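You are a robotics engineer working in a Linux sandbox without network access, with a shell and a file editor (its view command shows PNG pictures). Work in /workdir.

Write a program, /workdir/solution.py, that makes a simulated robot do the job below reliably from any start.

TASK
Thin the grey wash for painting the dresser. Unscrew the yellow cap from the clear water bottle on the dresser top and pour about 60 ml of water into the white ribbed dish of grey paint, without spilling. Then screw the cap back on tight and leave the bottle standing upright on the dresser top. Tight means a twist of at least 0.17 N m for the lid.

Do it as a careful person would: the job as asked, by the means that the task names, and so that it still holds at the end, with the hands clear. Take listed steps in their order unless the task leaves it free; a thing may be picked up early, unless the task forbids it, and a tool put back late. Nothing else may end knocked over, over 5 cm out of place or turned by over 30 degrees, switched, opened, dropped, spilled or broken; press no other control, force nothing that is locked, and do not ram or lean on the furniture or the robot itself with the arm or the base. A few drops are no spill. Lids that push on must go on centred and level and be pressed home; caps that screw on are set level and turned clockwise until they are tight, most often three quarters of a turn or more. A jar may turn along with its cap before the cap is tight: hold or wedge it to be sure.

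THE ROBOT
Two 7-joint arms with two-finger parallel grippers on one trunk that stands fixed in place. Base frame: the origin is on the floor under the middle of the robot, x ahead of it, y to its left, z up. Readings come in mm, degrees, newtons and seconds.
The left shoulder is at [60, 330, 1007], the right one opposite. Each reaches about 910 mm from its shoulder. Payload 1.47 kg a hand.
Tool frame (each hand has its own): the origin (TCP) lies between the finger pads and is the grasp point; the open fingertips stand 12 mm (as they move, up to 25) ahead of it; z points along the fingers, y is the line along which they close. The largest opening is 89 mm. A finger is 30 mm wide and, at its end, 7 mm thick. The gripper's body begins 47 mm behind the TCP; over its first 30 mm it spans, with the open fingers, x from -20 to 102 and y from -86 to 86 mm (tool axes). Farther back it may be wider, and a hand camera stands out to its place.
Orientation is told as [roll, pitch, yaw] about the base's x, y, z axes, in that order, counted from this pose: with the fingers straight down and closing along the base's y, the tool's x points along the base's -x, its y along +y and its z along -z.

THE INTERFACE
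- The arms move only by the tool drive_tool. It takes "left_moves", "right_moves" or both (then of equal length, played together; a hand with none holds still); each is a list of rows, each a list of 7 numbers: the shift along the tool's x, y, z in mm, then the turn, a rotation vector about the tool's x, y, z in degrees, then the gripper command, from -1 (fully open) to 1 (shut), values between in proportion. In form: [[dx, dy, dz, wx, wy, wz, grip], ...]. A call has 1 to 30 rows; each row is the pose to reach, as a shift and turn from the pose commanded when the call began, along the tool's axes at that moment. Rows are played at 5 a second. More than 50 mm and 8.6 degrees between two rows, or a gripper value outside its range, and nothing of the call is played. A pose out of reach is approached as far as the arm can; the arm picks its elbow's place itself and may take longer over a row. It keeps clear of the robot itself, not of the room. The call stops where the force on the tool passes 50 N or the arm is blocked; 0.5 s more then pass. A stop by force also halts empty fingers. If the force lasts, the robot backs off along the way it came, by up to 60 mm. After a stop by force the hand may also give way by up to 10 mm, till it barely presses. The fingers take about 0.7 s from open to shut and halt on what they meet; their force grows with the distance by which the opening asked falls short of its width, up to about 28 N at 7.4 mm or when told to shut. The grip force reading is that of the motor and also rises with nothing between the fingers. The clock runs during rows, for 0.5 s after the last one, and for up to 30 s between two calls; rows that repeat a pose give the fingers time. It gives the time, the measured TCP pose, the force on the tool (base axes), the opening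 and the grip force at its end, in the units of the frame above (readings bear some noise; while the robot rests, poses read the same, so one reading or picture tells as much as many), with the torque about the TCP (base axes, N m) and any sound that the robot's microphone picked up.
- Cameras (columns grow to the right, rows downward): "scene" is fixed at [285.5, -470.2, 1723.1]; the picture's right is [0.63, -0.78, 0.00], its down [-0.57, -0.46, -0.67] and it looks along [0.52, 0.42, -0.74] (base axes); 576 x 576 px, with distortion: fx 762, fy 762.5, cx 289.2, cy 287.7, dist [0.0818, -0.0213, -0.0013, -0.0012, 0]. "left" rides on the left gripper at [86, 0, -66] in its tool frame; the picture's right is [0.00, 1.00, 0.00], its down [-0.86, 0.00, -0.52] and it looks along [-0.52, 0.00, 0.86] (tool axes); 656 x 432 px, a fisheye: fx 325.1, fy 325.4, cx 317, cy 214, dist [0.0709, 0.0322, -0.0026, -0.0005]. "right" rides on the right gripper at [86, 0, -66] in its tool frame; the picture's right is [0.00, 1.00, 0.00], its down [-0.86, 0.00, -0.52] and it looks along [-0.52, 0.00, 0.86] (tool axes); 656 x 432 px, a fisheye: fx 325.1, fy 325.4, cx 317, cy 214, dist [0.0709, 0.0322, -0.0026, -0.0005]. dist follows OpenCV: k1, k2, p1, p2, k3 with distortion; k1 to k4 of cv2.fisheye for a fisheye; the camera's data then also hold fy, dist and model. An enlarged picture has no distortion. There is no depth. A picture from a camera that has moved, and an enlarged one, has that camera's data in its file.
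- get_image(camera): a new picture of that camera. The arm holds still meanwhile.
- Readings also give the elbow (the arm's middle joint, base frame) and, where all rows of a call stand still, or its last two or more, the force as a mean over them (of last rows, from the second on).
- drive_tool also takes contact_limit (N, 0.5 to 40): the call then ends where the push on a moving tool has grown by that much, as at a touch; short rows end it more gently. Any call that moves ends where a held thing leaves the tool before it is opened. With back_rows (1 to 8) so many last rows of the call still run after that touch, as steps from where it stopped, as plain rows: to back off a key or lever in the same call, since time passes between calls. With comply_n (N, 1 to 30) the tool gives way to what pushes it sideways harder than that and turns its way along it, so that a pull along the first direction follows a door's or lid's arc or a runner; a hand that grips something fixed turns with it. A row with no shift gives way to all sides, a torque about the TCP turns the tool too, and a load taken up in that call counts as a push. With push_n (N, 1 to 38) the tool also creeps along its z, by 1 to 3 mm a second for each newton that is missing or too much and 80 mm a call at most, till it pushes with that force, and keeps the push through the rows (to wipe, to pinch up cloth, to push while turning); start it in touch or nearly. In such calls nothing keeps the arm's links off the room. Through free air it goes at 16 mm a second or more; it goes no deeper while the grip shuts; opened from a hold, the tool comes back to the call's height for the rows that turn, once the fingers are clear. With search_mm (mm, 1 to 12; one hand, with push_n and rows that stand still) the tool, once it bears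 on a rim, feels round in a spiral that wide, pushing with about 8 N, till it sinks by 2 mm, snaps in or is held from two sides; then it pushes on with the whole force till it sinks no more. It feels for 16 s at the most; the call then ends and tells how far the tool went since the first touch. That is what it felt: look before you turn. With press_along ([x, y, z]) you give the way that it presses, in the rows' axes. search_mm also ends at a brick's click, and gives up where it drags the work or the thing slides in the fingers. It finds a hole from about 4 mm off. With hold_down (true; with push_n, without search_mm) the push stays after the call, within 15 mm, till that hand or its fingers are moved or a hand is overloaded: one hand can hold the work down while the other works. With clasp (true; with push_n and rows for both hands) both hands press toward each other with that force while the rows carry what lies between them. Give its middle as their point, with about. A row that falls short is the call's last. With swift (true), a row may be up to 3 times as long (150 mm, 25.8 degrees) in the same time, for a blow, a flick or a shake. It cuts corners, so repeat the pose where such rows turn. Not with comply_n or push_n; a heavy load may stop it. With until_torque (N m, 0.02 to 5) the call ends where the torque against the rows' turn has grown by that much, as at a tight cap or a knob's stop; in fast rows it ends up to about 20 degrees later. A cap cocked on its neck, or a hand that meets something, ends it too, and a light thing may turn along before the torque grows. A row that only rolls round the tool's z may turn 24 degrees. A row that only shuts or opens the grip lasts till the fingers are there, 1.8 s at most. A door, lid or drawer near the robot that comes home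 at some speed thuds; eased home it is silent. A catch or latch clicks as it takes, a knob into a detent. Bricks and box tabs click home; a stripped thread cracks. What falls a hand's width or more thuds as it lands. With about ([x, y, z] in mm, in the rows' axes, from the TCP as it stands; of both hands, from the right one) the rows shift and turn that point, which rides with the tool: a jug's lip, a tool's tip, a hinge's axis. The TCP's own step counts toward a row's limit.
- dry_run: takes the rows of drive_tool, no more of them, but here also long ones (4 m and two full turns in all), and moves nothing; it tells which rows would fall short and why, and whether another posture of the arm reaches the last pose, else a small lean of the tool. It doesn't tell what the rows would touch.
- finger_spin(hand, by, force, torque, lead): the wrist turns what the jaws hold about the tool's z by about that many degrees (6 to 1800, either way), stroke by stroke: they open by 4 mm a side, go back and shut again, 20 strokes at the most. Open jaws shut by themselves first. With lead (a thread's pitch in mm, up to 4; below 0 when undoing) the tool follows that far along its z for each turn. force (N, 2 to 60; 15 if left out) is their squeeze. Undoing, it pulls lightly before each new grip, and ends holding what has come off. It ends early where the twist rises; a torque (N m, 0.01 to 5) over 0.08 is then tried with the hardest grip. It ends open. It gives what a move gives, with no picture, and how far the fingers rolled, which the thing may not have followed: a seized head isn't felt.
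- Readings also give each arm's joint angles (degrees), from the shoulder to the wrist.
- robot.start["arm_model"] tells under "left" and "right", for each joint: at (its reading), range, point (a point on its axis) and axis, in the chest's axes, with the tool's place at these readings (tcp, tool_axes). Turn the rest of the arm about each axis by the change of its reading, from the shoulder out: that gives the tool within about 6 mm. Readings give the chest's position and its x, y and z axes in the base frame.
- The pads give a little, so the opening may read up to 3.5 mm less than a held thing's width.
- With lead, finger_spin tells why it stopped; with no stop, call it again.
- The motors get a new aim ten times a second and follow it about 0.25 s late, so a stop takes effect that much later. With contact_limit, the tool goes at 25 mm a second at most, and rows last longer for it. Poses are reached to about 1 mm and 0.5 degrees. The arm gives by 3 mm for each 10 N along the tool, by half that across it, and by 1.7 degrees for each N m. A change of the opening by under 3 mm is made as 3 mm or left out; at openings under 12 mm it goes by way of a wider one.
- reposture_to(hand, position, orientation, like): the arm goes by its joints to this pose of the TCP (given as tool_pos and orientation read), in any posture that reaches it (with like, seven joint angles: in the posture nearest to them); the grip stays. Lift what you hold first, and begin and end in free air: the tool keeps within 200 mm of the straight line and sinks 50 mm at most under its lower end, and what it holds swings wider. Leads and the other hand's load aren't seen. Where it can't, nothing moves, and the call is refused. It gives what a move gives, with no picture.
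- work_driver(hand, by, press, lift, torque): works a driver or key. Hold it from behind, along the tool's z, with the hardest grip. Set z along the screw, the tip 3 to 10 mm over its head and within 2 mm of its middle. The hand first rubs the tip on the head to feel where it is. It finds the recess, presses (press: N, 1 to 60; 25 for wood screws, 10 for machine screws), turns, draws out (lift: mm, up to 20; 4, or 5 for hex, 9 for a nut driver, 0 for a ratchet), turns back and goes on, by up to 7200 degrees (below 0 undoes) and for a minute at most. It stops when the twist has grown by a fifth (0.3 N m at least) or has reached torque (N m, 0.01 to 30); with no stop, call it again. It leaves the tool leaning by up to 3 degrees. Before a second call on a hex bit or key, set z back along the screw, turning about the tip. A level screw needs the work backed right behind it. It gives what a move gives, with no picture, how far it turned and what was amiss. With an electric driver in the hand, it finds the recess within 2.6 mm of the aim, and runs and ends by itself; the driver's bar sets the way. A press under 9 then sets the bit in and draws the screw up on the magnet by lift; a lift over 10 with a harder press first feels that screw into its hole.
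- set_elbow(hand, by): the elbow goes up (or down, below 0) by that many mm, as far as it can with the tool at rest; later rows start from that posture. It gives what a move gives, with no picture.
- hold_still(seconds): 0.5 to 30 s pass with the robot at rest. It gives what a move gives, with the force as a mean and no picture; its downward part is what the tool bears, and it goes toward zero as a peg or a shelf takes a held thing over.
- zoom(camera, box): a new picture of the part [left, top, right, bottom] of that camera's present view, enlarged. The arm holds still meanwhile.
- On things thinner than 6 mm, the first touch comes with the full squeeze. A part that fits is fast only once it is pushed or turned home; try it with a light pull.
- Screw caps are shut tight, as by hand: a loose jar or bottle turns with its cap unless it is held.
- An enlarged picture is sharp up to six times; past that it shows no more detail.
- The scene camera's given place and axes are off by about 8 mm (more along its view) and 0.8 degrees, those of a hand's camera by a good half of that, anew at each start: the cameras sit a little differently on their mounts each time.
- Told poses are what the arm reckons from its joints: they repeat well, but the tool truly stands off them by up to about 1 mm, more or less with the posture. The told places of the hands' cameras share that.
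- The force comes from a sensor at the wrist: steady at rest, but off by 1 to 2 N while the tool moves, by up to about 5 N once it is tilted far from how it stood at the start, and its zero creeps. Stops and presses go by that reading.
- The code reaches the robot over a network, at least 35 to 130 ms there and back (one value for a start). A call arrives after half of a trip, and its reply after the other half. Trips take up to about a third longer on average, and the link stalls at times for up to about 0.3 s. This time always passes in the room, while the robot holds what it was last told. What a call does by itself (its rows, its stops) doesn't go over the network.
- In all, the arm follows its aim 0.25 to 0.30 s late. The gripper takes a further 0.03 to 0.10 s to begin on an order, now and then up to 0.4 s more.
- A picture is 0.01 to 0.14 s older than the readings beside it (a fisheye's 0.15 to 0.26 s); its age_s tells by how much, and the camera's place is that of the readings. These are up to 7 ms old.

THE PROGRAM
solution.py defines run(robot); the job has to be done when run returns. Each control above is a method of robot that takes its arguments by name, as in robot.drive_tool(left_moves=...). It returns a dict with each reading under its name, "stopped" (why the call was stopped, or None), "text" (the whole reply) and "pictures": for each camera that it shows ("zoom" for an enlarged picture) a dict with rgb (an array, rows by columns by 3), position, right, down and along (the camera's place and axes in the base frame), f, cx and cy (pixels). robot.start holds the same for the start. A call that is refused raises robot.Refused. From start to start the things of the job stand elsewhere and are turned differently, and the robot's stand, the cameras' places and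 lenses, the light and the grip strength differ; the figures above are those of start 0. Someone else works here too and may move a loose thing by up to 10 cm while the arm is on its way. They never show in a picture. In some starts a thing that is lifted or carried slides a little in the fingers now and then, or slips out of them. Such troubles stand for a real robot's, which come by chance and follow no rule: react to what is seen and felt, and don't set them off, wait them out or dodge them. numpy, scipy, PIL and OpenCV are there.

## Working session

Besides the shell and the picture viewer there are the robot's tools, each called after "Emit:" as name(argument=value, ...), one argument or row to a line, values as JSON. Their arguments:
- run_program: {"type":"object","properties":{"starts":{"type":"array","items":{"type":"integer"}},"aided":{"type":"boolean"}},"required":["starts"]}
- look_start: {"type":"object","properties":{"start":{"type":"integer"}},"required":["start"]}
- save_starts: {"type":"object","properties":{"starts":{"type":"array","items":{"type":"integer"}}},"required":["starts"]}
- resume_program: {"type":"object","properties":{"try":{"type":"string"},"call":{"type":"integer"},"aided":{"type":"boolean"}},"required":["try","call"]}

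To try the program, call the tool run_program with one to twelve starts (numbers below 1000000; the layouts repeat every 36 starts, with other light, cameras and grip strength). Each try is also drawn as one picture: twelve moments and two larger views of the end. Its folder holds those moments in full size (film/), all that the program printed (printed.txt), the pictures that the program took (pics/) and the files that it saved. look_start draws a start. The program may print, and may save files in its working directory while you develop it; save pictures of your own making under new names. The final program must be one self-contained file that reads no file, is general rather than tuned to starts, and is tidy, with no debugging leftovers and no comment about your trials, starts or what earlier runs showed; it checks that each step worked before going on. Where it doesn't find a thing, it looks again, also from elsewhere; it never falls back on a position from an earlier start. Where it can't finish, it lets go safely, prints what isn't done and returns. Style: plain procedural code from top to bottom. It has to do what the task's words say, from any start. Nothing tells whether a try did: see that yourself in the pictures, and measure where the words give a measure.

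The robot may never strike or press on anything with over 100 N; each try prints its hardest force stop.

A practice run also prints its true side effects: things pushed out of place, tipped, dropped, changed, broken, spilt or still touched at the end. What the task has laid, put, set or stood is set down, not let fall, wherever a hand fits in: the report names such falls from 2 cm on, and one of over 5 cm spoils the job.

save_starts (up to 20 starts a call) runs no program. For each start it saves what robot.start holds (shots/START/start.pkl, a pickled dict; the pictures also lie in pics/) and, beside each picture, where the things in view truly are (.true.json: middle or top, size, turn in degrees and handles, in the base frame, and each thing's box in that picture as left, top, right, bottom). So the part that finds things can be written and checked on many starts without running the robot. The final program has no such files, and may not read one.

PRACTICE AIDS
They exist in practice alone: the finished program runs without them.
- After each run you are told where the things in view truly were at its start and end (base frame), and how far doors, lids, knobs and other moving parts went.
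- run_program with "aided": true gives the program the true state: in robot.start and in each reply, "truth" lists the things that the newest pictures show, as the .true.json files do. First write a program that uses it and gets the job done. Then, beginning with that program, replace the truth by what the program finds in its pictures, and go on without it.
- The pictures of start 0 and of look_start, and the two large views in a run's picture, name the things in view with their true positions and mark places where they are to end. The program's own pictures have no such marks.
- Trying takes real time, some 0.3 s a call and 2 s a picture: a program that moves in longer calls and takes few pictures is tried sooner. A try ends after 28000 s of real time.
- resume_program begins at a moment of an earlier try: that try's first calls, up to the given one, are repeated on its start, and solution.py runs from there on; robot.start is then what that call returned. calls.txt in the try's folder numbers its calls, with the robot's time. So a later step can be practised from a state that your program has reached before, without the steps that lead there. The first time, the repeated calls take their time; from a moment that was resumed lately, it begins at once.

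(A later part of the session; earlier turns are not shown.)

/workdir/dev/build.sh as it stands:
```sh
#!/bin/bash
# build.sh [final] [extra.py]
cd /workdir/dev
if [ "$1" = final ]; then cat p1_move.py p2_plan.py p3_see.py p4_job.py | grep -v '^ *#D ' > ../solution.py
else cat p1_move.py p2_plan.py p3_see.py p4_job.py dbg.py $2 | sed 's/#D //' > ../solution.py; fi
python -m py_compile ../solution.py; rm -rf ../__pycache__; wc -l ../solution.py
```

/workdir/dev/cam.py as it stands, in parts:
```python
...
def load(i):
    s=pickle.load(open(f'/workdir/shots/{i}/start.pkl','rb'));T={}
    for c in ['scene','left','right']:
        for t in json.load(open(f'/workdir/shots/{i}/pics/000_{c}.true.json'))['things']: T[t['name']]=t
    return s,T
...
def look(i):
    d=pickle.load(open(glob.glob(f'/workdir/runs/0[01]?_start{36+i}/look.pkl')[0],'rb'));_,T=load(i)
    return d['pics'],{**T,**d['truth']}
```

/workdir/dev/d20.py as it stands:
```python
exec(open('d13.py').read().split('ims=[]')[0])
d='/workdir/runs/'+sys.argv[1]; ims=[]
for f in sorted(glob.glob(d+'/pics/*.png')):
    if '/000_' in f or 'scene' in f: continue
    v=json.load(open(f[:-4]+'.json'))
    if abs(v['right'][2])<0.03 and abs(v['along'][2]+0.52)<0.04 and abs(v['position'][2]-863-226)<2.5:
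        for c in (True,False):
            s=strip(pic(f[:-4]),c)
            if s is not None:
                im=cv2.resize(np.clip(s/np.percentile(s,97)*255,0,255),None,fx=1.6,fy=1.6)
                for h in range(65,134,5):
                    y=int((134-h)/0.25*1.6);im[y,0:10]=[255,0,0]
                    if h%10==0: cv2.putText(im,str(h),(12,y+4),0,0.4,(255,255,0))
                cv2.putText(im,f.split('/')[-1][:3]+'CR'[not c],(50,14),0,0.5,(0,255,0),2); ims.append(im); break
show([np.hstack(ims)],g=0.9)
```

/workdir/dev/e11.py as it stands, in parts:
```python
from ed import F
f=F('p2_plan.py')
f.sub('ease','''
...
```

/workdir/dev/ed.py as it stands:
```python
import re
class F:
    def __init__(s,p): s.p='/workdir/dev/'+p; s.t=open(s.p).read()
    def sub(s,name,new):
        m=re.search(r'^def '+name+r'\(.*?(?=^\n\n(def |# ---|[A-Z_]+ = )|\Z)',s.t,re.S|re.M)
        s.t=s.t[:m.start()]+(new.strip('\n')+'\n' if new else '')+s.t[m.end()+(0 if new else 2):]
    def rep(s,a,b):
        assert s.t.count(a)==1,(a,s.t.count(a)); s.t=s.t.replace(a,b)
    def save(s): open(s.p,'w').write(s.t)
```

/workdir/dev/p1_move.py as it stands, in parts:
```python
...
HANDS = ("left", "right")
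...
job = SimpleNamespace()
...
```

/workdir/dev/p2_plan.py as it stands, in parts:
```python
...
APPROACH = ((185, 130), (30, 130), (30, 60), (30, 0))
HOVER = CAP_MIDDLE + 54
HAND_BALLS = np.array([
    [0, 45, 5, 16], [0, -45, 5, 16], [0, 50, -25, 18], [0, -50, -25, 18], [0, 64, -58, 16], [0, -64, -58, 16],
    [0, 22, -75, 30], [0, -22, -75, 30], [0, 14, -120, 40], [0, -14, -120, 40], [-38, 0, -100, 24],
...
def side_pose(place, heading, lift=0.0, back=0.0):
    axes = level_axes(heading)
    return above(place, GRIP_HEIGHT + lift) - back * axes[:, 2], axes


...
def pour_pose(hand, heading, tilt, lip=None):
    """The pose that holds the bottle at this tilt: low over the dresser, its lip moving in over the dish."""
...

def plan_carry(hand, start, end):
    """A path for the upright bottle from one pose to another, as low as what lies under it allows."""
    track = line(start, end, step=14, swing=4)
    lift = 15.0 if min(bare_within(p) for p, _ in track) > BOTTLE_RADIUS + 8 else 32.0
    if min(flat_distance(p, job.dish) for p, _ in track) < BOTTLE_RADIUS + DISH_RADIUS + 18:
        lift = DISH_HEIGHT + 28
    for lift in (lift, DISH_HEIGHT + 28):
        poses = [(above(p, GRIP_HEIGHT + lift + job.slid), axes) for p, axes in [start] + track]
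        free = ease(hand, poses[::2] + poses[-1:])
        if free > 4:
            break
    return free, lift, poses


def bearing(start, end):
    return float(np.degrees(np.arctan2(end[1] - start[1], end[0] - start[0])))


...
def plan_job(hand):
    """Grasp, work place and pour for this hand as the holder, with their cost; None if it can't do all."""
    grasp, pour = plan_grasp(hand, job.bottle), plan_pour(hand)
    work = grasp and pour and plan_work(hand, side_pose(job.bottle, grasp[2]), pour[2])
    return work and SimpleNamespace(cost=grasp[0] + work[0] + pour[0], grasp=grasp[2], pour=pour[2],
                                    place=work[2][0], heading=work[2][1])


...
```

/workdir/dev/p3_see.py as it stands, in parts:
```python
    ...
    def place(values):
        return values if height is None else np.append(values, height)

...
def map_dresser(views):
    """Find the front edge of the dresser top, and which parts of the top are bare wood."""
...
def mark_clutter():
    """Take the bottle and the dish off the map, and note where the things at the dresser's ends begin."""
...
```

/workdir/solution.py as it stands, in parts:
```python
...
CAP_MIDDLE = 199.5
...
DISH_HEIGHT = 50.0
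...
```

View /workdir/pics/v.png

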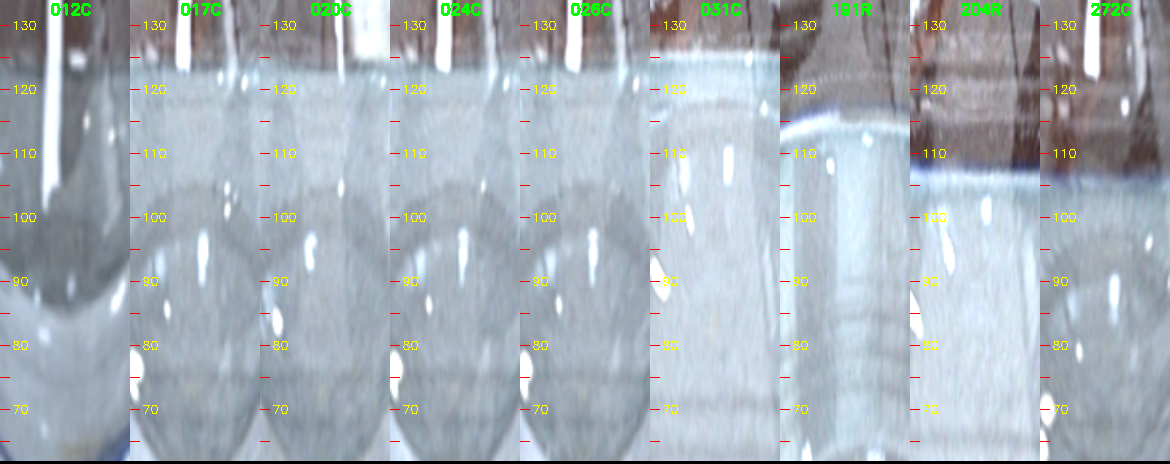

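Emit:
run_program(
  starts=[147,150],
  aided=true,
)

```text
start 147: the program ran to its end; ended at 112 s after 92 calls; force stops 0; side effects: none; picture: runs/049_start147/film.png
truly, at the start (base frame, mm): water bottle middle [713.0, -70.0, 964.0], turned 89.0 degrees; paint dish middle [703.0, -217.0, 888.0], turned -6.0 degrees; lid middle [713.0, -70.0, 1063.0], turned 89.0 degrees
truly, at the end (base frame, mm): water bottle middle [583.0, -201.0, 964.0], turned 90.0 degrees; paint dish middle [703.0, -217.0, 888.0], turned -6.0 degrees; lid middle [583.0, -201.0, 1063.0], turned 90.0 degrees; paint brush middle [509.0, -350.0, 871.0], turned -90.0 degrees
truly, parts that move: long drawer slides from 0 (shut) to 300 (open) mm: 0 at the start, 0 to 0 on the way, 0 at the end; keepsake box lid turns from 0 (shut) to 100 (open) degrees: -0 at the start, -0 to -0 on the way, -0 at the end
blinded p[ 643.7   35.5 1004. ] o[  69.2   90.  -165.9] F[-0.6, -0.7
The bottle was not found where it had been seen; looking again.
blinded p[ 582.9 -199.3 1002.9] o[ 111.6   90.  -138.3] F[-0.4, -1.2
blinded p[ 559.1 -134.3 1002. ] o[ 109.4   90.  -140.5] F[-0.8, -1.4
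blinded p[ 542.6 -142.8 1002.3] o[ 107.8   90.  -127.3] F[-0.4, -1.0
afresh p[ 583.  -202.3  973.1] o[-92.4  90.   17.6] F[0.3, -0.2, 2.1] T[-0.16, -0.07, 0.11] w59.7 q[  28    [ 582.9 -201.8] [-55] namespace(cost=98.3816728670449, grasp=-70, pour=-95, place=array([ 583., -200.]), heading=-70)
Trouble with unscrewing the cap: end of test.

start 150: the program ran to its end; ended at 128 s after 92 calls; force stops 0; side effects: none; picture: runs/049_start150/film.png
truly, at the start (base frame, mm): water bottle middle [588.0, 388.0, 964.0], turned -88.0 degrees; paint dish middle [538.0, 151.0, 888.0], turned 38.0 degrees; lid middle [588.0, 388.0, 1063.0], turned -88.0 degrees
truly, at the end (base frame, mm): water bottle middle [535.0, -3.0, 964.0], turned -105.0 degrees; paint dish middle [538.0, 151.0, 888.0], turned 38.0 degrees; lid middle [535.0, -3.0, 1063.0], turned -105.0 degrees; paint brush middle [610.0, -122.0, 871.0], turned -90.0 degrees
truly, parts that move: long drawer slides from 0 (shut) to 300 (open) mm: 0 at the start, 0 to 0 on the way, 0 at the end; lamp knob turns from 0 (shut) to 90 (open) degrees: 0 at the start, 0 to 0 on the way, 0 at the end; left small drawer slides from 0 (shut) to 300 (open) mm: 0 at the start, 0 to 0 on the way, 0 at the end
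blinded p[ 541.9  267.8 1003.2] o[143.1  90.   33. ] F[0.4, 0.2, 0.1
The bottle was not found where it had been seen; looking again.
blinded p[ 534.4   -0.3 1002.8] o[-127.7   89.6   -7.6] F[0.9, 0.1, 
blinded p[ 499.7   60.6 1003.1] o[-128.3   89.6   -8.2] F[0.8, 0.1, 
blinded p[ 485.1   49.4 1003.1] o[-136.2   89.8   -1.4] F[0.6, 0.2, 
afresh p[535.2  -2.  973.3] o[-154.6   89.8  -34.5] F[0.4, 0.4, 0.1] T[-0.04, 0.08, -0.03] w58.7 q[  39   1 [535.1  -2.3] [70] namespace(cost=272.3142973857666, grasp=-50, pour=-70, place=array([535.,   0.]), heading=-60)
Trouble with unscrewing the cap: end of test.
```

```bash
cd /workdir/dev; sed -i '/#D job.fits/d' p3_see.py; ./build.sh final; cp ../solution.py final_v6.py; awk 'length>120{print FILENAME": "FNR}' ../solution.py; grep -n "#D\|note(\|open(\|truth\|lid()" ../solution.py
```

```text
1522 ../solution.py
```

Emit:
run_program(
  starts=[180,181,182,183,184,185,186,187,188,189,190,191],
  aided=false,
)

```text
start 180: the program ran to its end; ended at 355 s after 259 calls; force stops 0; side effects: none; picture: runs/050_start180/film.png
truly, at the start (base frame, mm): water bottle middle [652.0, -143.0, 964.0], turned -75.0 degrees; paint dish middle [829.0, -141.0, 888.0], turned -178.0 degrees; lid middle [652.0, -143.0, 1063.0], turned -75.0 degrees
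truly, at the end (base frame, mm): water bottle middle [628.0, -204.0, 964.0], turned -85.0 degrees; paint dish middle [829.0, -141.0, 888.0], turned -178.0 degrees; lid middle [628.0, -204.0, 1063.0], turned -82.0 degrees
truly, parts that move: long drawer slides from 0 (shut) to 300 (open) mm: 0 at the start, 0 to 0 on the way, 0 at the end; keepsake box lid turns from 0 (shut) to 100 (open) degrees: -0 at the start, -0 to -0 on the way, -0 at the end
Poured about 59 ml.
The cap is on and tight.

start 181: the program ran to its end; ended at 371 s after 263 calls; force stops 0; side effects: none; picture: runs/050_start181/film.png
truly, at the start (base frame, mm): water bottle middle [821.0, -13.0, 964.0], turned 99.0 degrees; paint dish middle [644.0, 18.0, 888.0], turned 49.0 degrees
truly, at the end (base frame, mm): water bottle middle [604.0, -124.0, 964.0], turned 83.0 degrees; paint dish middle [644.0, 18.0, 888.0], turned 49.0 degrees; lid middle [604.0, -124.0, 1063.0], turned 86.0 degrees
truly, parts that move: long drawer slides from 0 (shut) to 300 (open) mm: 0 at the start, 0 to 0 on the way, 0 at the end; keepsake box lid turns from 0 (shut) to 100 (open) degrees: -0 at the start, -0 to -0 on the way, -0 at the end
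Poured about 60 ml.
The cap is on and tight.

start 182: the program ran to its end; ended at 357 s after 246 calls; force stops 0; side effects: none; picture: runs/050_start182/film.png
truly, at the start (base frame, mm): water bottle middle [593.0, 273.0, 964.0], turned 79.0 degrees; paint dish middle [883.0, 175.0, 888.0], turned 154.0 degrees; lid middle [593.0, 273.0, 1063.0], turned 79.0 degrees
truly, at the end (base frame, mm): water bottle middle [581.0, -43.0, 964.0], turned 73.0 degrees; paint dish middle [883.0, 175.0, 888.0], turned 154.0 degrees; lid middle [581.0, -43.0, 1063.0], turned 78.0 degrees
truly, parts that move: long drawer slides from 0 (shut) to 300 (open) mm: 0 at the start, 0 to 0 on the way, 0 at the end; keepsake box lid turns from 0 (shut) to 100 (open) degrees: -0 at the start, -0 to -0 on the way, -0 at the end
Poured about 59 ml.
The cap is on and tight.

start 183: the program ran to its end; ended at 324 s after 237 calls; force stops 0; side effects: none; picture: runs/050_start183/film.png
truly, at the start (base frame, mm): water bottle middle [713.0, -70.0, 964.0], turned 89.0 degrees; paint dish middle [703.0, -217.0, 888.0], turned -6.0 degrees
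truly, at the end (base frame, mm): water bottle middle [573.0, -203.0, 964.0], turned 66.0 degrees; paint dish middle [703.0, -217.0, 888.0], turned -6.0 degrees; lid middle [573.0, -203.0, 1063.0], turned 71.0 degrees; paint brush middle [509.0, -350.0, 871.0], turned -90.0 degrees
truly, parts that move: long drawer slides from 0 (shut) to 300 (open) mm: 0 at the start, 0 to 0 on the way, 0 at the end; keepsake box lid turns from 0 (shut) to 100 (open) degrees: -0 at the start, -0 to -0 on the way, -0 at the end
Poured about 59 ml.
The cap is on and tight.

start 184: the program ran to its end; ended at 400 s after 285 calls; force stops 0; side effects: none; picture: runs/050_start184/film.png
truly, at the start (base frame, mm): water bottle middle [554.0, 110.0, 964.0], turned -138.0 degrees; paint dish middle [582.0, -20.0, 888.0], turned -28.0 degrees; lid middle [554.0, 110.0, 1063.0], turned -138.0 degrees
truly, at the end (base frame, mm): water bottle middle [557.0, 114.0, 964.0], turned -135.0 degrees; paint dish middle [582.0, -20.0, 888.0], turned -28.0 degrees; lid middle [557.0, 114.0, 1063.0], turned -132.0 degrees; paint brush middle [625.0, -300.0, 871.0], turned -90.0 degrees
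truly, parts that move: long drawer slides from 0 (shut) to 300 (open) mm: 0 at the start, 0 to 0 on the way, 0 at the end
The bottle has slid in the fingers.
Poured about 59 ml.
The cap is on and tight.

start 185: the program ran to its end; ended at 362 s after 281 calls; force stops 0; side effects: none; picture: runs/050_start185/film.png
truly, at the start (base frame, mm): water bottle middle [689.0, -61.0, 964.0], turned -55.0 degrees; paint dish middle [548.0, -13.0, 888.0], turned 14.0 degrees; lid middle [689.0, -61.0, 1063.0], turned -55.0 degrees
truly, at the end (base frame, mm): water bottle middle [512.0, -164.0, 964.0], turned -72.0 degrees; paint dish middle [548.0, -13.0, 888.0], turned 14.0 degrees; lid middle [512.0, -164.0, 1063.0], turned -65.0 degrees; paint brush middle [610.0, -260.0, 871.0], turned -90.0 degrees
truly, parts that move: long drawer slides from 0 (shut) to 300 (open) mm: 0 at the start, 0 to 0 on the way, 0 at the end; keepsake box lid turns from 0 (shut) to 100 (open) degrees: -0 at the start, -0 to -0 on the way, -0 at the end
Poured about 60 ml.
The cap is on and tight.

start 186: the program ran to its end; ended at 452 s after 310 calls; force stops 0; side effects: none; picture: runs/050_start186/film.png
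truly, at the start (base frame, mm): water bottle middle [588.0, 388.0, 964.0], turned -88.0 degrees; paint dish middle [538.0, 151.0, 888.0], turned 38.0 degrees; lid middle [588.0, 388.0, 1063.0], turned -88.0 degrees
truly, at the end (base frame, mm): water bottle middle [533.0, -28.0, 964.0], turned -105.0 degrees; paint dish middle [536.0, 145.0, 888.0], turned 37.0 degrees; lid middle [533.0, -28.0, 1063.0], turned -93.0 degrees; paint brush middle [610.0, -122.0, 871.0], turned -90.0 degrees
truly, parts that move: lamp knob turns from 0 (shut) to 90 (open) degrees: 0 at the start, 0 to 0 on the way, 0 at the end; left small drawer slides from 0 (shut) to 300 (open) mm: 0 at the start, 0 to 0 on the way, 0 at the end; long drawer slides from 0 (shut) to 300 (open) mm: 0 at the start, 0 to 0 on the way, 0 at the end; keepsake box lid turns from 0 (shut) to 100 (open) degrees: -0 at the start, -0 to -0 on the way, -0 at the end
The bottle has slid in the fingers.
The bottle has slid in the fingers.
The bottle has slid in the fingers.
Poured about 59 ml.
The cap is on and tight.

start 187: the program ran to its end; ended at 349 s after 258 calls; force stops 0; side effects: none; picture: runs/050_start187/film.png
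truly, at the start (base frame, mm): water bottle middle [504.0, 386.0, 964.0], turned 177.0 degrees; paint dish middle [722.0, 16.0, 888.0], turned 69.0 degrees; lid middle [504.0, 386.0, 1063.0], turned 177.0 degrees; paint brush middle [560.0, -125.0, 871.0], turned -90.0 degrees
truly, at the end (base frame, mm): water bottle middle [605.0, 128.0, 964.0], turned 175.0 degrees; paint dish middle [722.0, 16.0, 888.0], turned 69.0 degrees; lid middle [605.0, 128.0, 1063.0], turned -179.0 degrees; paint brush middle [560.0, -125.0, 871.0], turned -90.0 degrees
truly, parts that move: long drawer slides from 0 (shut) to 300 (open) mm: 0 at the start, 0 to 0 on the way, 0 at the end; left small drawer slides from 0 (shut) to 300 (open) mm: 0 at the start, 0 to 0 on the way, 0 at the end; keepsake box lid turns from 0 (shut) to 100 (open) degrees: -0 at the start, -0 to -0 on the way, -0 at the end
Poured about 59 ml.
The cap is on and tight.

start 188: the program ran to its end; ended at 283 s after 220 calls; force stops 0; side effects: none; picture: runs/050_start188/film.png
truly, at the start (base frame, mm): water bottle middle [583.0, 192.0, 964.0], turned 21.0 degrees; paint dish middle [772.0, -43.0, 888.0], turned -132.0 degrees; lid middle [583.0, 192.0, 1063.0], turned 21.0 degrees
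truly, at the end (base frame, mm): water bottle middle [585.0, 193.0, 964.0], turned 22.0 degrees; paint dish middle [772.0, -43.0, 888.0], turned -132.0 degrees; lid middle [585.0, 193.0, 1063.0], turned 27.0 degrees; paint brush middle [610.0, -160.0, 871.0], turned -90.0 degrees
truly, parts that move: long drawer slides from 0 (shut) to 300 (open) mm: 0 at the start, 0 to 0 on the way, 0 at the end
Poured about 59 ml.
The cap is on and tight.

start 189: the program ran to its end; ended at 381 s after 281 calls; force stops 0; side effects: none; picture: runs/050_start189/film.png
truly, at the start (base frame, mm): water bottle middle [704.0, 145.0, 964.0], turned 136.0 degrees; paint dish middle [741.0, -228.0, 888.0], turned 40.0 degrees
truly, at the end (base frame, mm): water bottle middle [622.0, -226.0, 964.0], turned 125.0 degrees; paint dish middle [741.0, -228.0, 888.0], turned 40.0 degrees; lid middle [622.0, -226.0, 1063.0], turned 121.0 degrees
truly, parts that move: long drawer slides from 0 (shut) to 300 (open) mm: 0 at the start, 0 to 0 on the way, 0 at the end; keepsake box lid turns from 0 (shut) to 100 (open) degrees: -0 at the start, -0 to -0 on the way, -0 at the end; kettle lid turns from 0 (shut) to 82 (open) degrees: -0 at the start, -0 to -0 on the way, -0 at the end; kettle switch turns from 0 (shut) to 14 (open) degrees: 0 at the start, 0 to 0 on the way, 0 at the end
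Poured about 62 ml.
The cap is on and tight.

start 190: the program ran to its end; ended at 274 s after 205 calls; force stops 0; side effects: none; picture: runs/050_start190/film.png
truly, at the start (base frame, mm): water bottle middle [573.0, 229.0, 964.0], turned 133.0 degrees; paint dish middle [540.0, -40.0, 888.0], turned 123.0 degrees; lid middle [573.0, 229.0, 1063.0], turned 133.0 degrees
truly, at the end (base frame, mm): water bottle middle [573.0, 230.0, 964.0], turned 134.0 degrees; paint dish middle [540.0, -40.0, 888.0], turned 123.0 degrees; lid middle [573.0, 230.0, 1063.0], turned 140.0 degrees
truly, parts that move: long drawer slides from 0 (shut) to 300 (open) mm: 0 at the start, 0 to 0 on the way, 0 at the end
Poured about 60 ml.
The cap is on and tight.

start 191: the program ran to its end; ended at 337 s after 254 calls; force stops 0; side effects: none; picture: runs/050_start191/film.png
truly, at the start (base frame, mm): water bottle middle [730.0, -48.0, 964.0], turned 15.0 degrees; paint dish middle [562.0, 44.0, 888.0], turned 116.0 degrees; paint brush middle [516.0, -300.0, 871.0], turned -90.0 degrees; lid middle [730.0, -48.0, 1063.0], turned 15.0 degrees
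truly, at the end (base frame, mm): water bottle middle [536.0, -124.0, 964.0], turned 5.0 degrees; paint dish middle [562.0, 44.0, 888.0], turned 116.0 degrees; lid middle [536.0, -124.0, 1063.0], turned 8.0 degrees; paint brush middle [516.0, -300.0, 871.0], turned -90.0 degrees
truly, parts that move: long drawer slides from 0 (shut) to 300 (open) mm: 0 at the start, 0 to 0 on the way, 0 at the end; keepsake box lid turns from 0 (shut) to 100 (open) degrees: -0 at the start, -0 to -0 on the way, -0 at the end
Poured about 62 ml.
The cap is on and tight.
```

```bash
cd /workdir/dev; python d13.py 050; cat ../runs/050_start186/calls.txt | awk '{printf "%s:%s:%s  ", $1,$2,substr($4,1,5)}' | cut -c1-2800; echo; ls ../runs/050_start186/pics/*.png | xargs -n1 basename | tr '\n' ' '
```

```text
1:1.8:drive  2:1.9:get_i  3:2.0:get_i  4:2.1:get_i  5:6.2:repos  6:8.6:drive  7:9.7:hold_  8:9.8:get_i  9:10.7:drive  10:12.3:drive  11:13.4:hold_  12:13.5:get_i  13:15.0:drive  14:15.9:drive  15:16.9:hold_  16:17.0:get_i  17:19.2:drive  18:20.2:hold_  19:20.3:get_i  20:22.4:drive  21:23.5:hold_  22:23.6:get_i  23:24.8:hold_  24:24.9:get_i  25:25.8:drive  26:27.3:drive  27:28.4:hold_  28:28.4:get_i  29:29.8:drive  30:31.0:hold_  31:32.3:drive  32:34.1:drive  33:35.3:drive  34:37.1:drive  35:37.2:get_i  36:39.9:drive  37:41.0:hold_  38:48.8:drive  39:50.0:hold_  40:51.0:drive  41:52.2:hold_  42:62.6:drive  43:63.8:hold_  44:68.5:drive  45:69.7:drive  46:70.9:drive  47:72.1:drive  48:73.0:drive  49:74.1:hold_  50:74.2:get_i  51:75.1:drive  52:76.0:drive  53:77.0:drive  54:78.2:hold_  55:79.4:drive  56:81.2:drive  57:82.5:drive  58:84.3:drive  59:85.3:drive  60:86.5:hold_  61:87.4:drive  62:88.6:hold_  63:90.7:drive  64:91.9:drive  65:93.1:drive  66:94.2:drive  67:95.3:hold_  68:95.3:get_i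  69:96.3:drive  70:97.2:drive  71:98.2:drive  72:99.4:hold_  73:100.6:drive  74:102.4:drive  75:103.7:drive  76:105.5:drive  77:108.1:repos  78:111.8:drive  79:112.9:hold_  80:113.0:get_i  81:117.1:drive  82:120.3:drive  83:121.4:hold_  84:121.5:get_i  85:122.4:drive  86:124.0:drive  87:126.5:drive  88:127.7:drive  89:128.5:drive  90:130.0:drive  91:130.8:drive  92:131.9:hold_  93:132.9:drive  94:134.0:hold_  95:134.8:drive  96:137.0:drive  97:138.5:drive  98:156.8:finge  99:157.8:drive  100:159.5:drive  101:160.5:drive  102:160.6:get_i  103:164.1:drive  104:167.5:drive  105:167.6:get_i  106:167.7:get_i  107:169.4:drive  108:170.6:hold_  109:171.8:drive  110:173.0:drive  111:174.5:drive  112:175.3:drive  113:176.4:hold_  114:176.5:get_i  115:177.4:drive  116:178.2:drive  117:179.3:drive  118:180.5:hold_  119:181.7:drive  120:183.5:drive  121:184.8:drive  122:186.6:drive  123:187.6:drive  124:188.8:hold_  125:196.3:drive  126:197.5:hold_  127:197.6:get_i  128:197.7:get_i  129:197.8:get_i  130:201.1:drive  131:201.2:get_i  132:202.5:drive  133:206.1:hold_  134:206.2:get_i  135:207.5:drive  136:207.6:get_i  137:208.5:drive  138:208.6:get_i  139:209.5:drive  140:209.6:get_i  141:210.4:drive  142:210.5:get_i  143:211.4:drive  144:211.5:get_i  145:212.5:drive  146:212.6:get_i  147:213.5:drive  148:213.6:get_i  149:214.5:drive  150:214.6:get_i  151:215.5:drive  152:215.6:get_i  153:216.5:drive  154:216.6:get_i  155:217.5:drive  156:217.6:get_i  157:218.5:drive  158:218.6:get_i  159:219.5:drive  160:219.6:get_i  161:220.5:drive  162:220.6:get_i  163:221.5:drive  164:221.6:get_i  165:222.5:drive  166:222.6:get_i  167:223.5:drive  168:223.6:get_i  169:224.5:drive  170:224.6:get_i  171:225.5:drive  172:225.6:get_i  173:226.5:drive  174:226.6:get_i  175:227.5:drive  176:227.6:get

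000_left.png 000_right.png 000_scene.png 002_left.png 003_right.png 004_scene.png 009_left.png 013_left.png 018_left.png 022_left.png 025_left.png 027_left.png 032_left.png 041_right.png 060_left.png 081_left.png 096_right.png 101_right.png 123_right.png 127_right.png 128_left.png 137_left.png 152_left.png 153_right.png 154_scene.png 156_left.png 159_left.png 161_left.png 164_left.png 166_left.png 168_left.png 170_left.png 172_left.png 174_left.png 176_left.png 178_left.png 180_left.png 182_left.png 184_left.png 187_left.png 189_left.png 191_left.png 193_left.png 195_left.png 197_left.png 199_left.png 201_left.png 203_left.png 205_left.png 207_left.png 209_left.png 212_left.png 214_left.png 216_left.png 218_left.png 220_left.png 222_left.png 229_left.png 237_left.png 245_left.png 252_left.png 258_left.png 265_left.png 267_left.png 279_left.png 291_right.png 295_right.png 317_right.png 322_right.png 345_left.png 
```

View /workdir/pics/v.png

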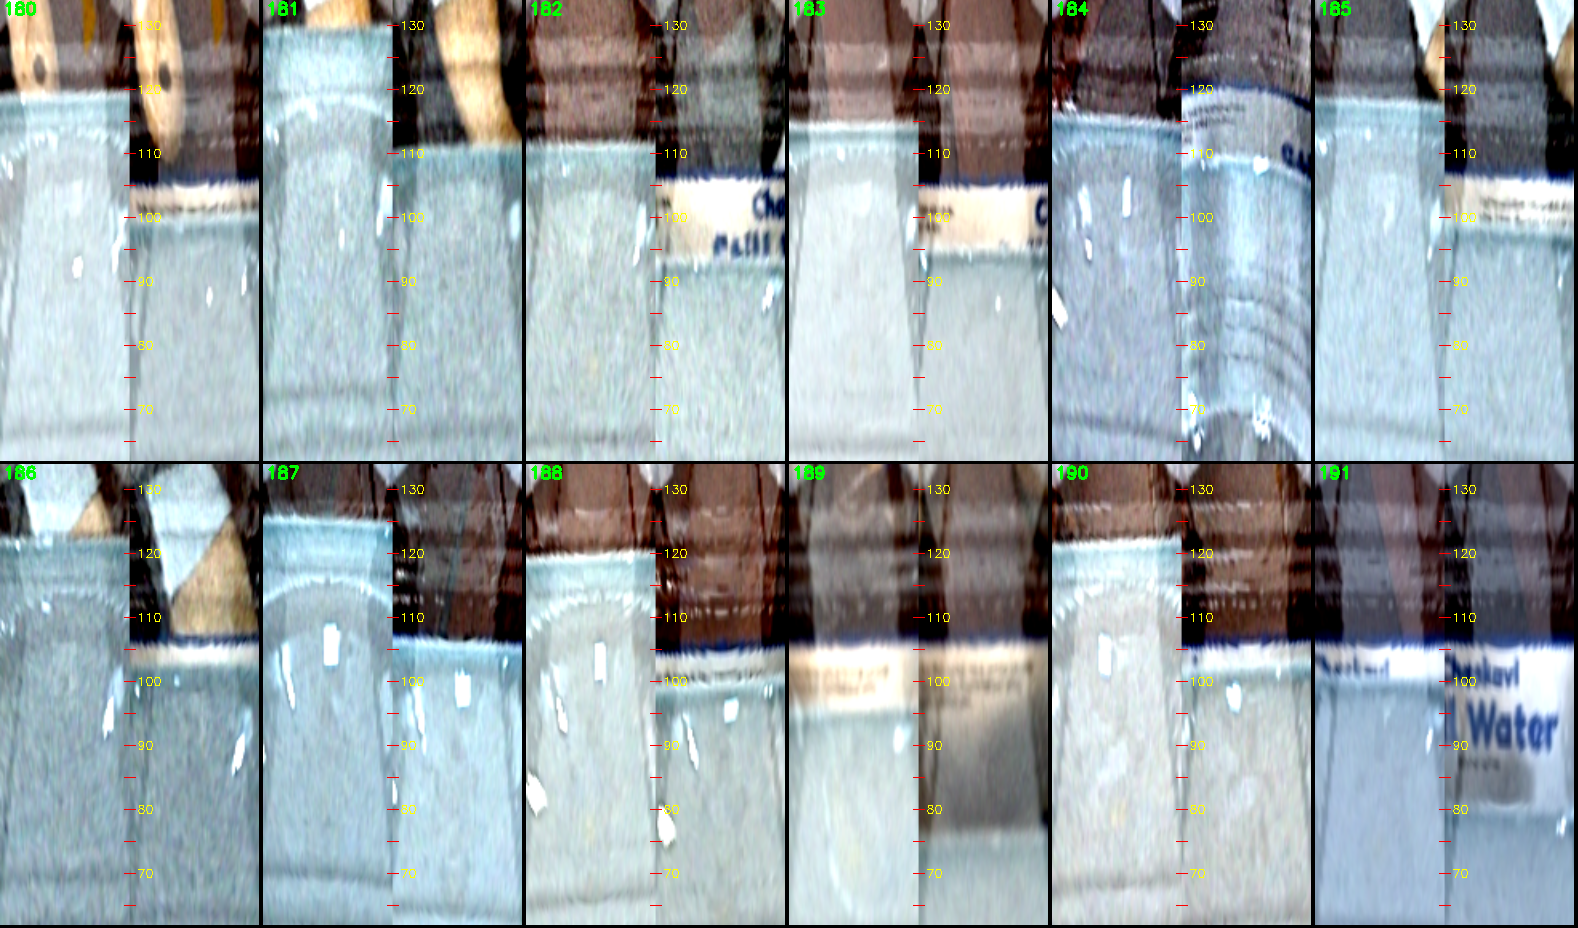

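View /workdir/runs/050_start186/film.png

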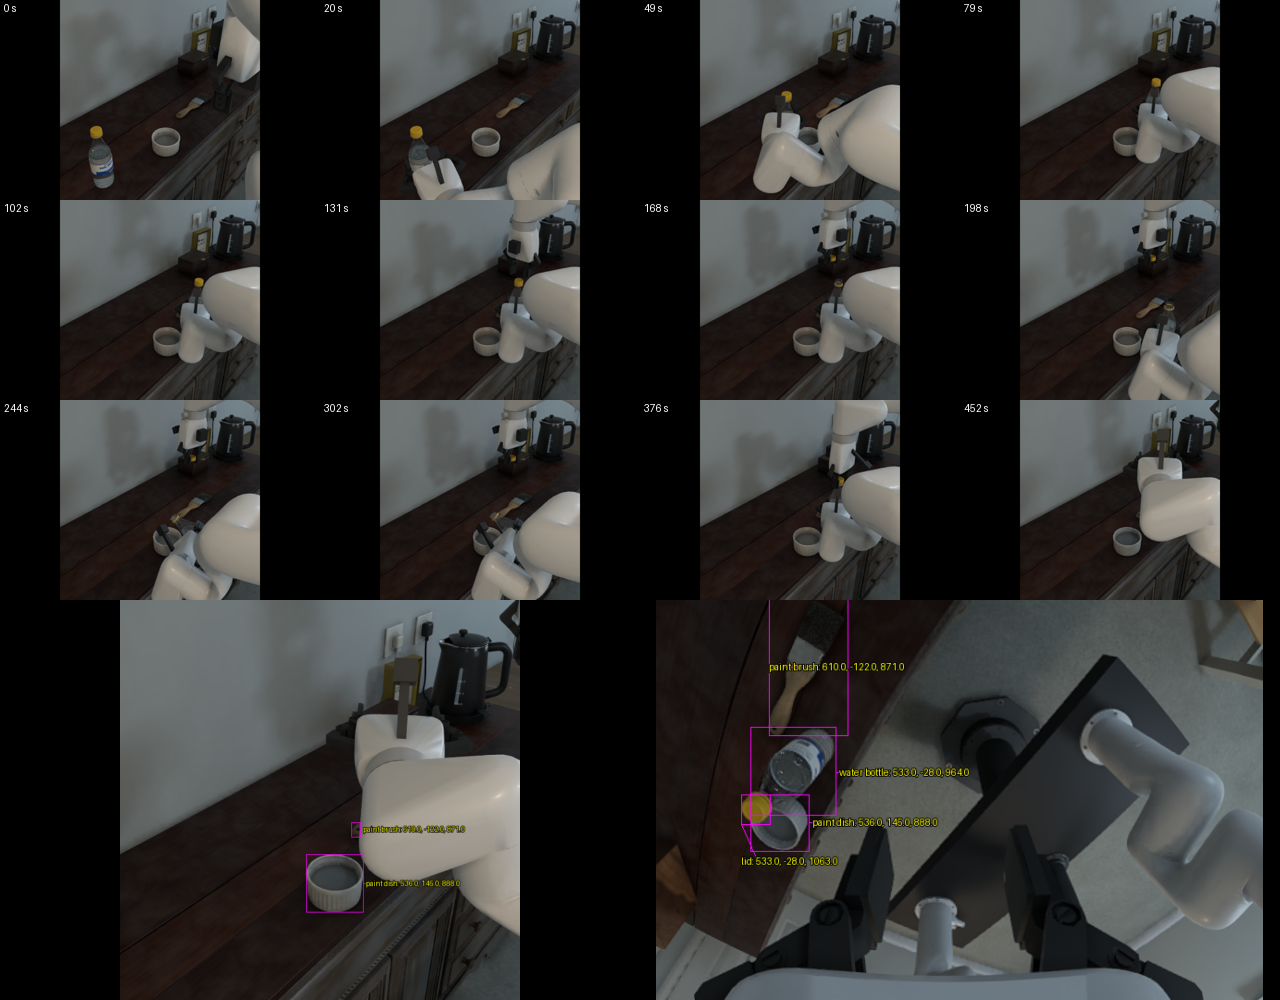

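```bash
cd /workdir/dev; ls ../runs/050_start186/film; python d20.py 050_start184; cp ../pics/v.png ../pics/w.png; F=../runs/050_start186/film; python - <<'EOF'
import cv2,glob,numpy as np
fs=sorted(glob.glob('/workdir/runs/050_start186/film/*.png'))[1:4]
ims=[cv2.resize(cv2.imread(f)[150:520,100:470],None,fx=1.4,fy=1.4) for f in fs]
cv2.imwrite('/workdir/pics/v.png',(255*(np.hstack(ims)/255.)**.6).astype(np.uint8))
EOF
```

```text
00_0s.png
01_20s.png
02_49s.png
03_79s.png
04_102s.png
05_131s.png
06_168s.png
07_198s.png
08_244s.png
09_302s.png
10_376s.png
11_452s.png
```

View /workdir/pics/v.png

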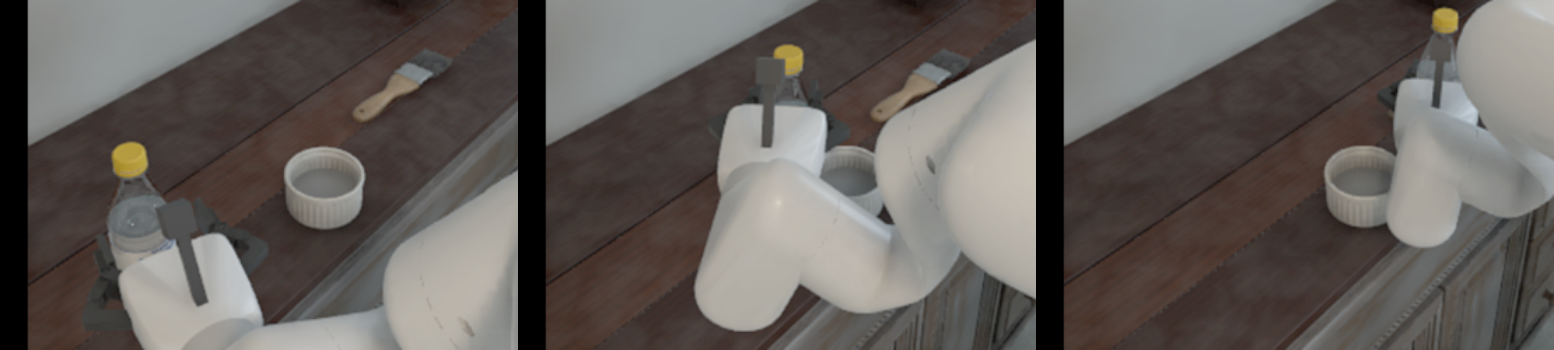

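View /workdir/pics/w.png

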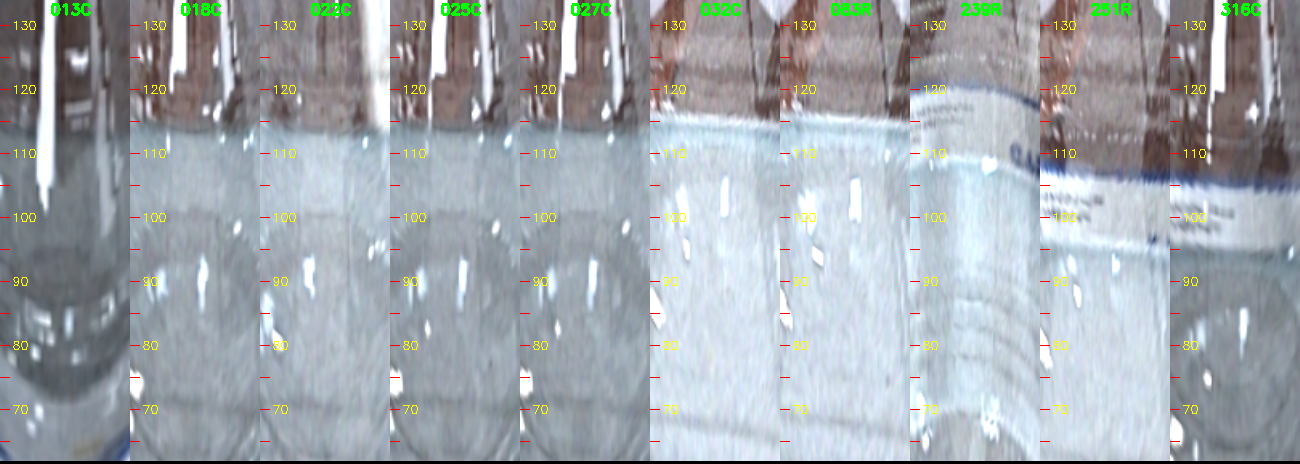

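```bash
cd /workdir/dev; grep -l "plan_job" *.py | grep -v "final\|p[0-9]_"; for f in $(grep -l "plan_job" o*.py t*.py k*.py g*.py d*.py); do echo "## $f"; cat $f; done; cat cam.py | head -40
```

```text
e8.py
o3.py
t2.py
## o3.py
exec(open('off.py').read())
job.shoulder={h:np.array([60,SIDE[h]*330,1007.]) for h in HANDS}
def setup(i):
    P,T=look(i)
    map_dresser([P['left'],P['right']])
    job.bottle=np.array(T['water bottle']['centre'][:2]);job.dish=np.array(T['paint dish']['centre'][:2])
    mark_clutter()
if __name__=='__main__':
  for i in range(36):
    try: setup(i)
    except Exception as e: print(i,'-',e);continue
    plans={h:plan_job(h) for h in HANDS}
    h=min([h for h in HANDS if plans[h]],key=lambda n:plans[n].cost);p=plans[h]
    way=-SIDE[h]*level_axes(p.pour)[:2,1]
    fx=[round((job.dish-d*way)[0]-job.front) for d in (134,175)]
    bare=min(bare_within(job.dish - d * way) for d in (135, 160, 190))
    alt=[]
    if fx[1]<25:
        for hh in HANDS:
            for a in range(-40,101,10):
                hd=-SIDE[hh]*a
                poses=[pour_pose(hh,hd,t) for t in (0,20,40,60,75,95)]
                w=-SIDE[hh]*level_axes(hd)[:2,1]
                e=ease(hh,poses)
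                if e>0: alt.append(f"{hh[0]}{a}:{e:.0f}/{(job.dish-175*w)[0]-job.front:.0f}")
    print(i,h[0],'dish',round(job.dish[0]-job.front),round(job.dish[1]),'pour',p.pour,'foot',fx,'bare',round(bare),'work',round(p.place[0]-job.front),*alt)
## t2.py
exec(open('off.py').read())
import time,os
job.shoulder={'left':np.array([60,330,1007.]),'right':np.array([60,-330,1007.])}
rng=np.random.default_rng(0);bad=0;n=0
f=lambda p:None if not p else f'{p.cost:.0f} g{p.grasp} w{p.place.astype(int).tolist()} {p.heading:.0f} p{p.pour}'
for i in [k for k in range(36) if k not in (18,21,27)]+[18,21,27]:
    P,T=look(i if i not in (18,21,27) else {18:16,21:9,27:26}[i]);T=load(i)[1]
    map_dresser([P['left'],P['right']])
    b0,d0=np.array(T['water bottle']['centre'][:2]),np.array(T['paint dish']['centre'][:2]);job.bottle,job.dish=b0,d0;mark_clutter()
    pl={h:plan_job(h) for h in HANDS}
    print(i,job.front,b0.astype(int),d0.astype(int),f(pl['left']),'|',f(pl['right']))
    for k in range(6):
        a=rng.uniform(0,6.28);sh=rng.uniform(40,100)*np.array([np.cos(a),np.sin(a)])
        job.bottle,job.dish=(b0+sh,d0) if k%2 else (b0,d0+sh)
        if flat_distance(job.bottle,job.dish)<95 or job.bottle[0]<job.front+40 or job.dish[0]<job.front+55 or job.bottle[0]>job.front+410 or job.dish[0]>job.front+395: continue
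        n+=1
        if not any(plan_job(h) for h in HANDS): bad+=1;print('    NONE',job.bottle.astype(int),job.dish.astype(int),[(bool(plan_grasp(h,job.bottle)),bool(plan_pour(h))) for h in HANDS])
print(bad,n)
import numpy as np, cv2, pickle, json
def axes(c): return np.array([c['right'],c['down'],c['along']],float)
def project(c,P):
    X=(np.asarray(P,float)-c['position'])@axes(c).T
    d=c.get('dist'); model=c.get('model')
    if model=='fisheye':
        r=np.hypot(X[...,0],X[...,1])+1e-9;t=np.arctan2(r,X[...,2]);t2=t*t
        s=t*(1+t2*(d[0]+t2*(d[1]+t2*(d[2]+t2*d[3]))))/r
        x,y=X[...,0]*s,X[...,1]*s
    else:
        z=np.maximum(X[...,2],1e-3);x,y=X[...,0]/z,X[...,1]/z
        if model=='radial':
            r2=np.minimum(x*x+y*y,1.5);k=1+r2*(d[0]+r2*(d[1]+r2*d[4]))
            x,y=x*k+2*d[2]*x*y+d[3]*(r2+2*x*x),y*k+d[2]*(r2+2*y*y)+2*d[3]*x*y
    return np.stack([c['f']*x+c['cx'],c.get('fy',c['f'])*y+c['cy']],-1)
def load(i):
    s=pickle.load(open(f'/workdir/shots/{i}/start.pkl','rb'));T={}
    for c in ['scene','left','right']:
        for t in json.load(open(f'/workdir/shots/{i}/pics/000_{c}.true.json'))['things']: T[t['name']]=t
    return s,T
def ortho(c,z,x0=380,x1=1050,y0=-800,y1=800,step=4):
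    X,Y=np.meshgrid(np.arange(x1,x0,-step),np.arange(y1,y0,-step),indexing='ij')
    uv=project(c,np.stack([X,Y,np.full(X.shape,z)],-1)).astype(np.float32)
    return cv2.remap(c['rgb'],uv[...,0],uv[...,1],cv2.INTER_LINEAR)
import glob
def look(i):
    d=pickle.load(open(glob.glob(f'/workdir/runs/0[01]?_start{36+i}/look.pkl')[0],'rb'));_,T=load(i)
    return d['pics'],{**T,**d['truth']}
```

```bash
cd /workdir/dev; cat > t4.py <<'EOF'
src0=open('off.py').read()
exec(src0)
job.shoulder={'left':np.array([60,330,1007.]),'right':np.array([60,-330,1007.])}; job.failed_headings=[]
f=lambda p:None if not p else f'{p.cost:.0f} g{p.grasp} w{p.place.astype(int).tolist()} {p.heading:.0f} p{p.pour}'
old=plan_carry
import inspect
txt=open('p2_plan.py').read(); a=txt.index('def plan_carry'); b=txt.index('def bearing')
exec(txt[a:b].replace('DISH_HEIGHT + 28','DISH_HEIGHT + 45')); new=plan_carry
for i in range(36):
    P,T=look(i if i not in (18,21,27) else {18:16,21:9,27:26}[i]);T=load(i)[1]
    map_dresser([P['left'],P['right']])
    job.bottle,job.dish=np.array(T['water bottle']['centre'][:2]),np.array(T['paint dish']['centre'][:2]);mark_clutter()
    row=[]
    for plan_carry in (old,new):
        pl={h:plan_job(h) for h in HANDS}; h=min([h for h in HANDS if pl[h]],key=lambda n:pl[n].cost); p=pl[h]
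        w=side_pose(p.place,p.heading)
        c=[plan_carry(h,side_pose(job.bottle,p.grasp),w),plan_carry(h,w,pour_pose(h,p.pour,0))]
        row.append(f"{h[0]} {f(p)} lifts {[(round(x[1]),round(x[0])) for x in c]}")
    if row[0]!=row[1]: print(i,row[0],' -> ',row[1])
EOF
python t4.py
```

```text
6 l 275 g-50 w[531, 0] -60 p-70 lifts [(78, 25), (15, 9)]  ->  l 281 g-50 w[531, 0] -60 p-70 lifts [(95, 27), (15, 9)]
31 l 143 g-50 w[491, 0] -70 p-55 lifts [(78, 23), (15, 12)]  ->  l 150 g-50 w[491, 0] -70 p-55 lifts [(95, 24), (15, 12)]
32 l 251 g-50 w[531, 20] -60 p-70 lifts [(78, 25), (15, 12)]  ->  l 258 g-50 w[531, 20] -60 p-70 lifts [(95, 26), (15, 12)]
```

```bash
cd /workdir/dev; python - <<'EOF'
from ed import F
f=F('p2_plan.py')
f.rep('''        lift = DISH_HEIGHT + 28
    for lift in (lift, DISH_HEIGHT + 28):''','''        lift = OVER_DISH
    for lift in (lift, OVER_DISH):''')
f.rep('''HOVER = CAP_MIDDLE + 54
''','''HOVER = CAP_MIDDLE + 54
OVER_DISH = DISH_HEIGHT + 45
''')
f.save()
EOF
./build.sh final; cp ../solution.py final_v7.py; diff final_v6.py final_v7.py
```

```text
1523 ../solution.py
222a223
> OVER_DISH = DISH_HEIGHT + 45
392,393c393,394
<         lift = DISH_HEIGHT + 28
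<     for lift in (lift, DISH_HEIGHT + 28):
---
>         lift = OVER_DISH
>     for lift in (lift, OVER_DISH):
```

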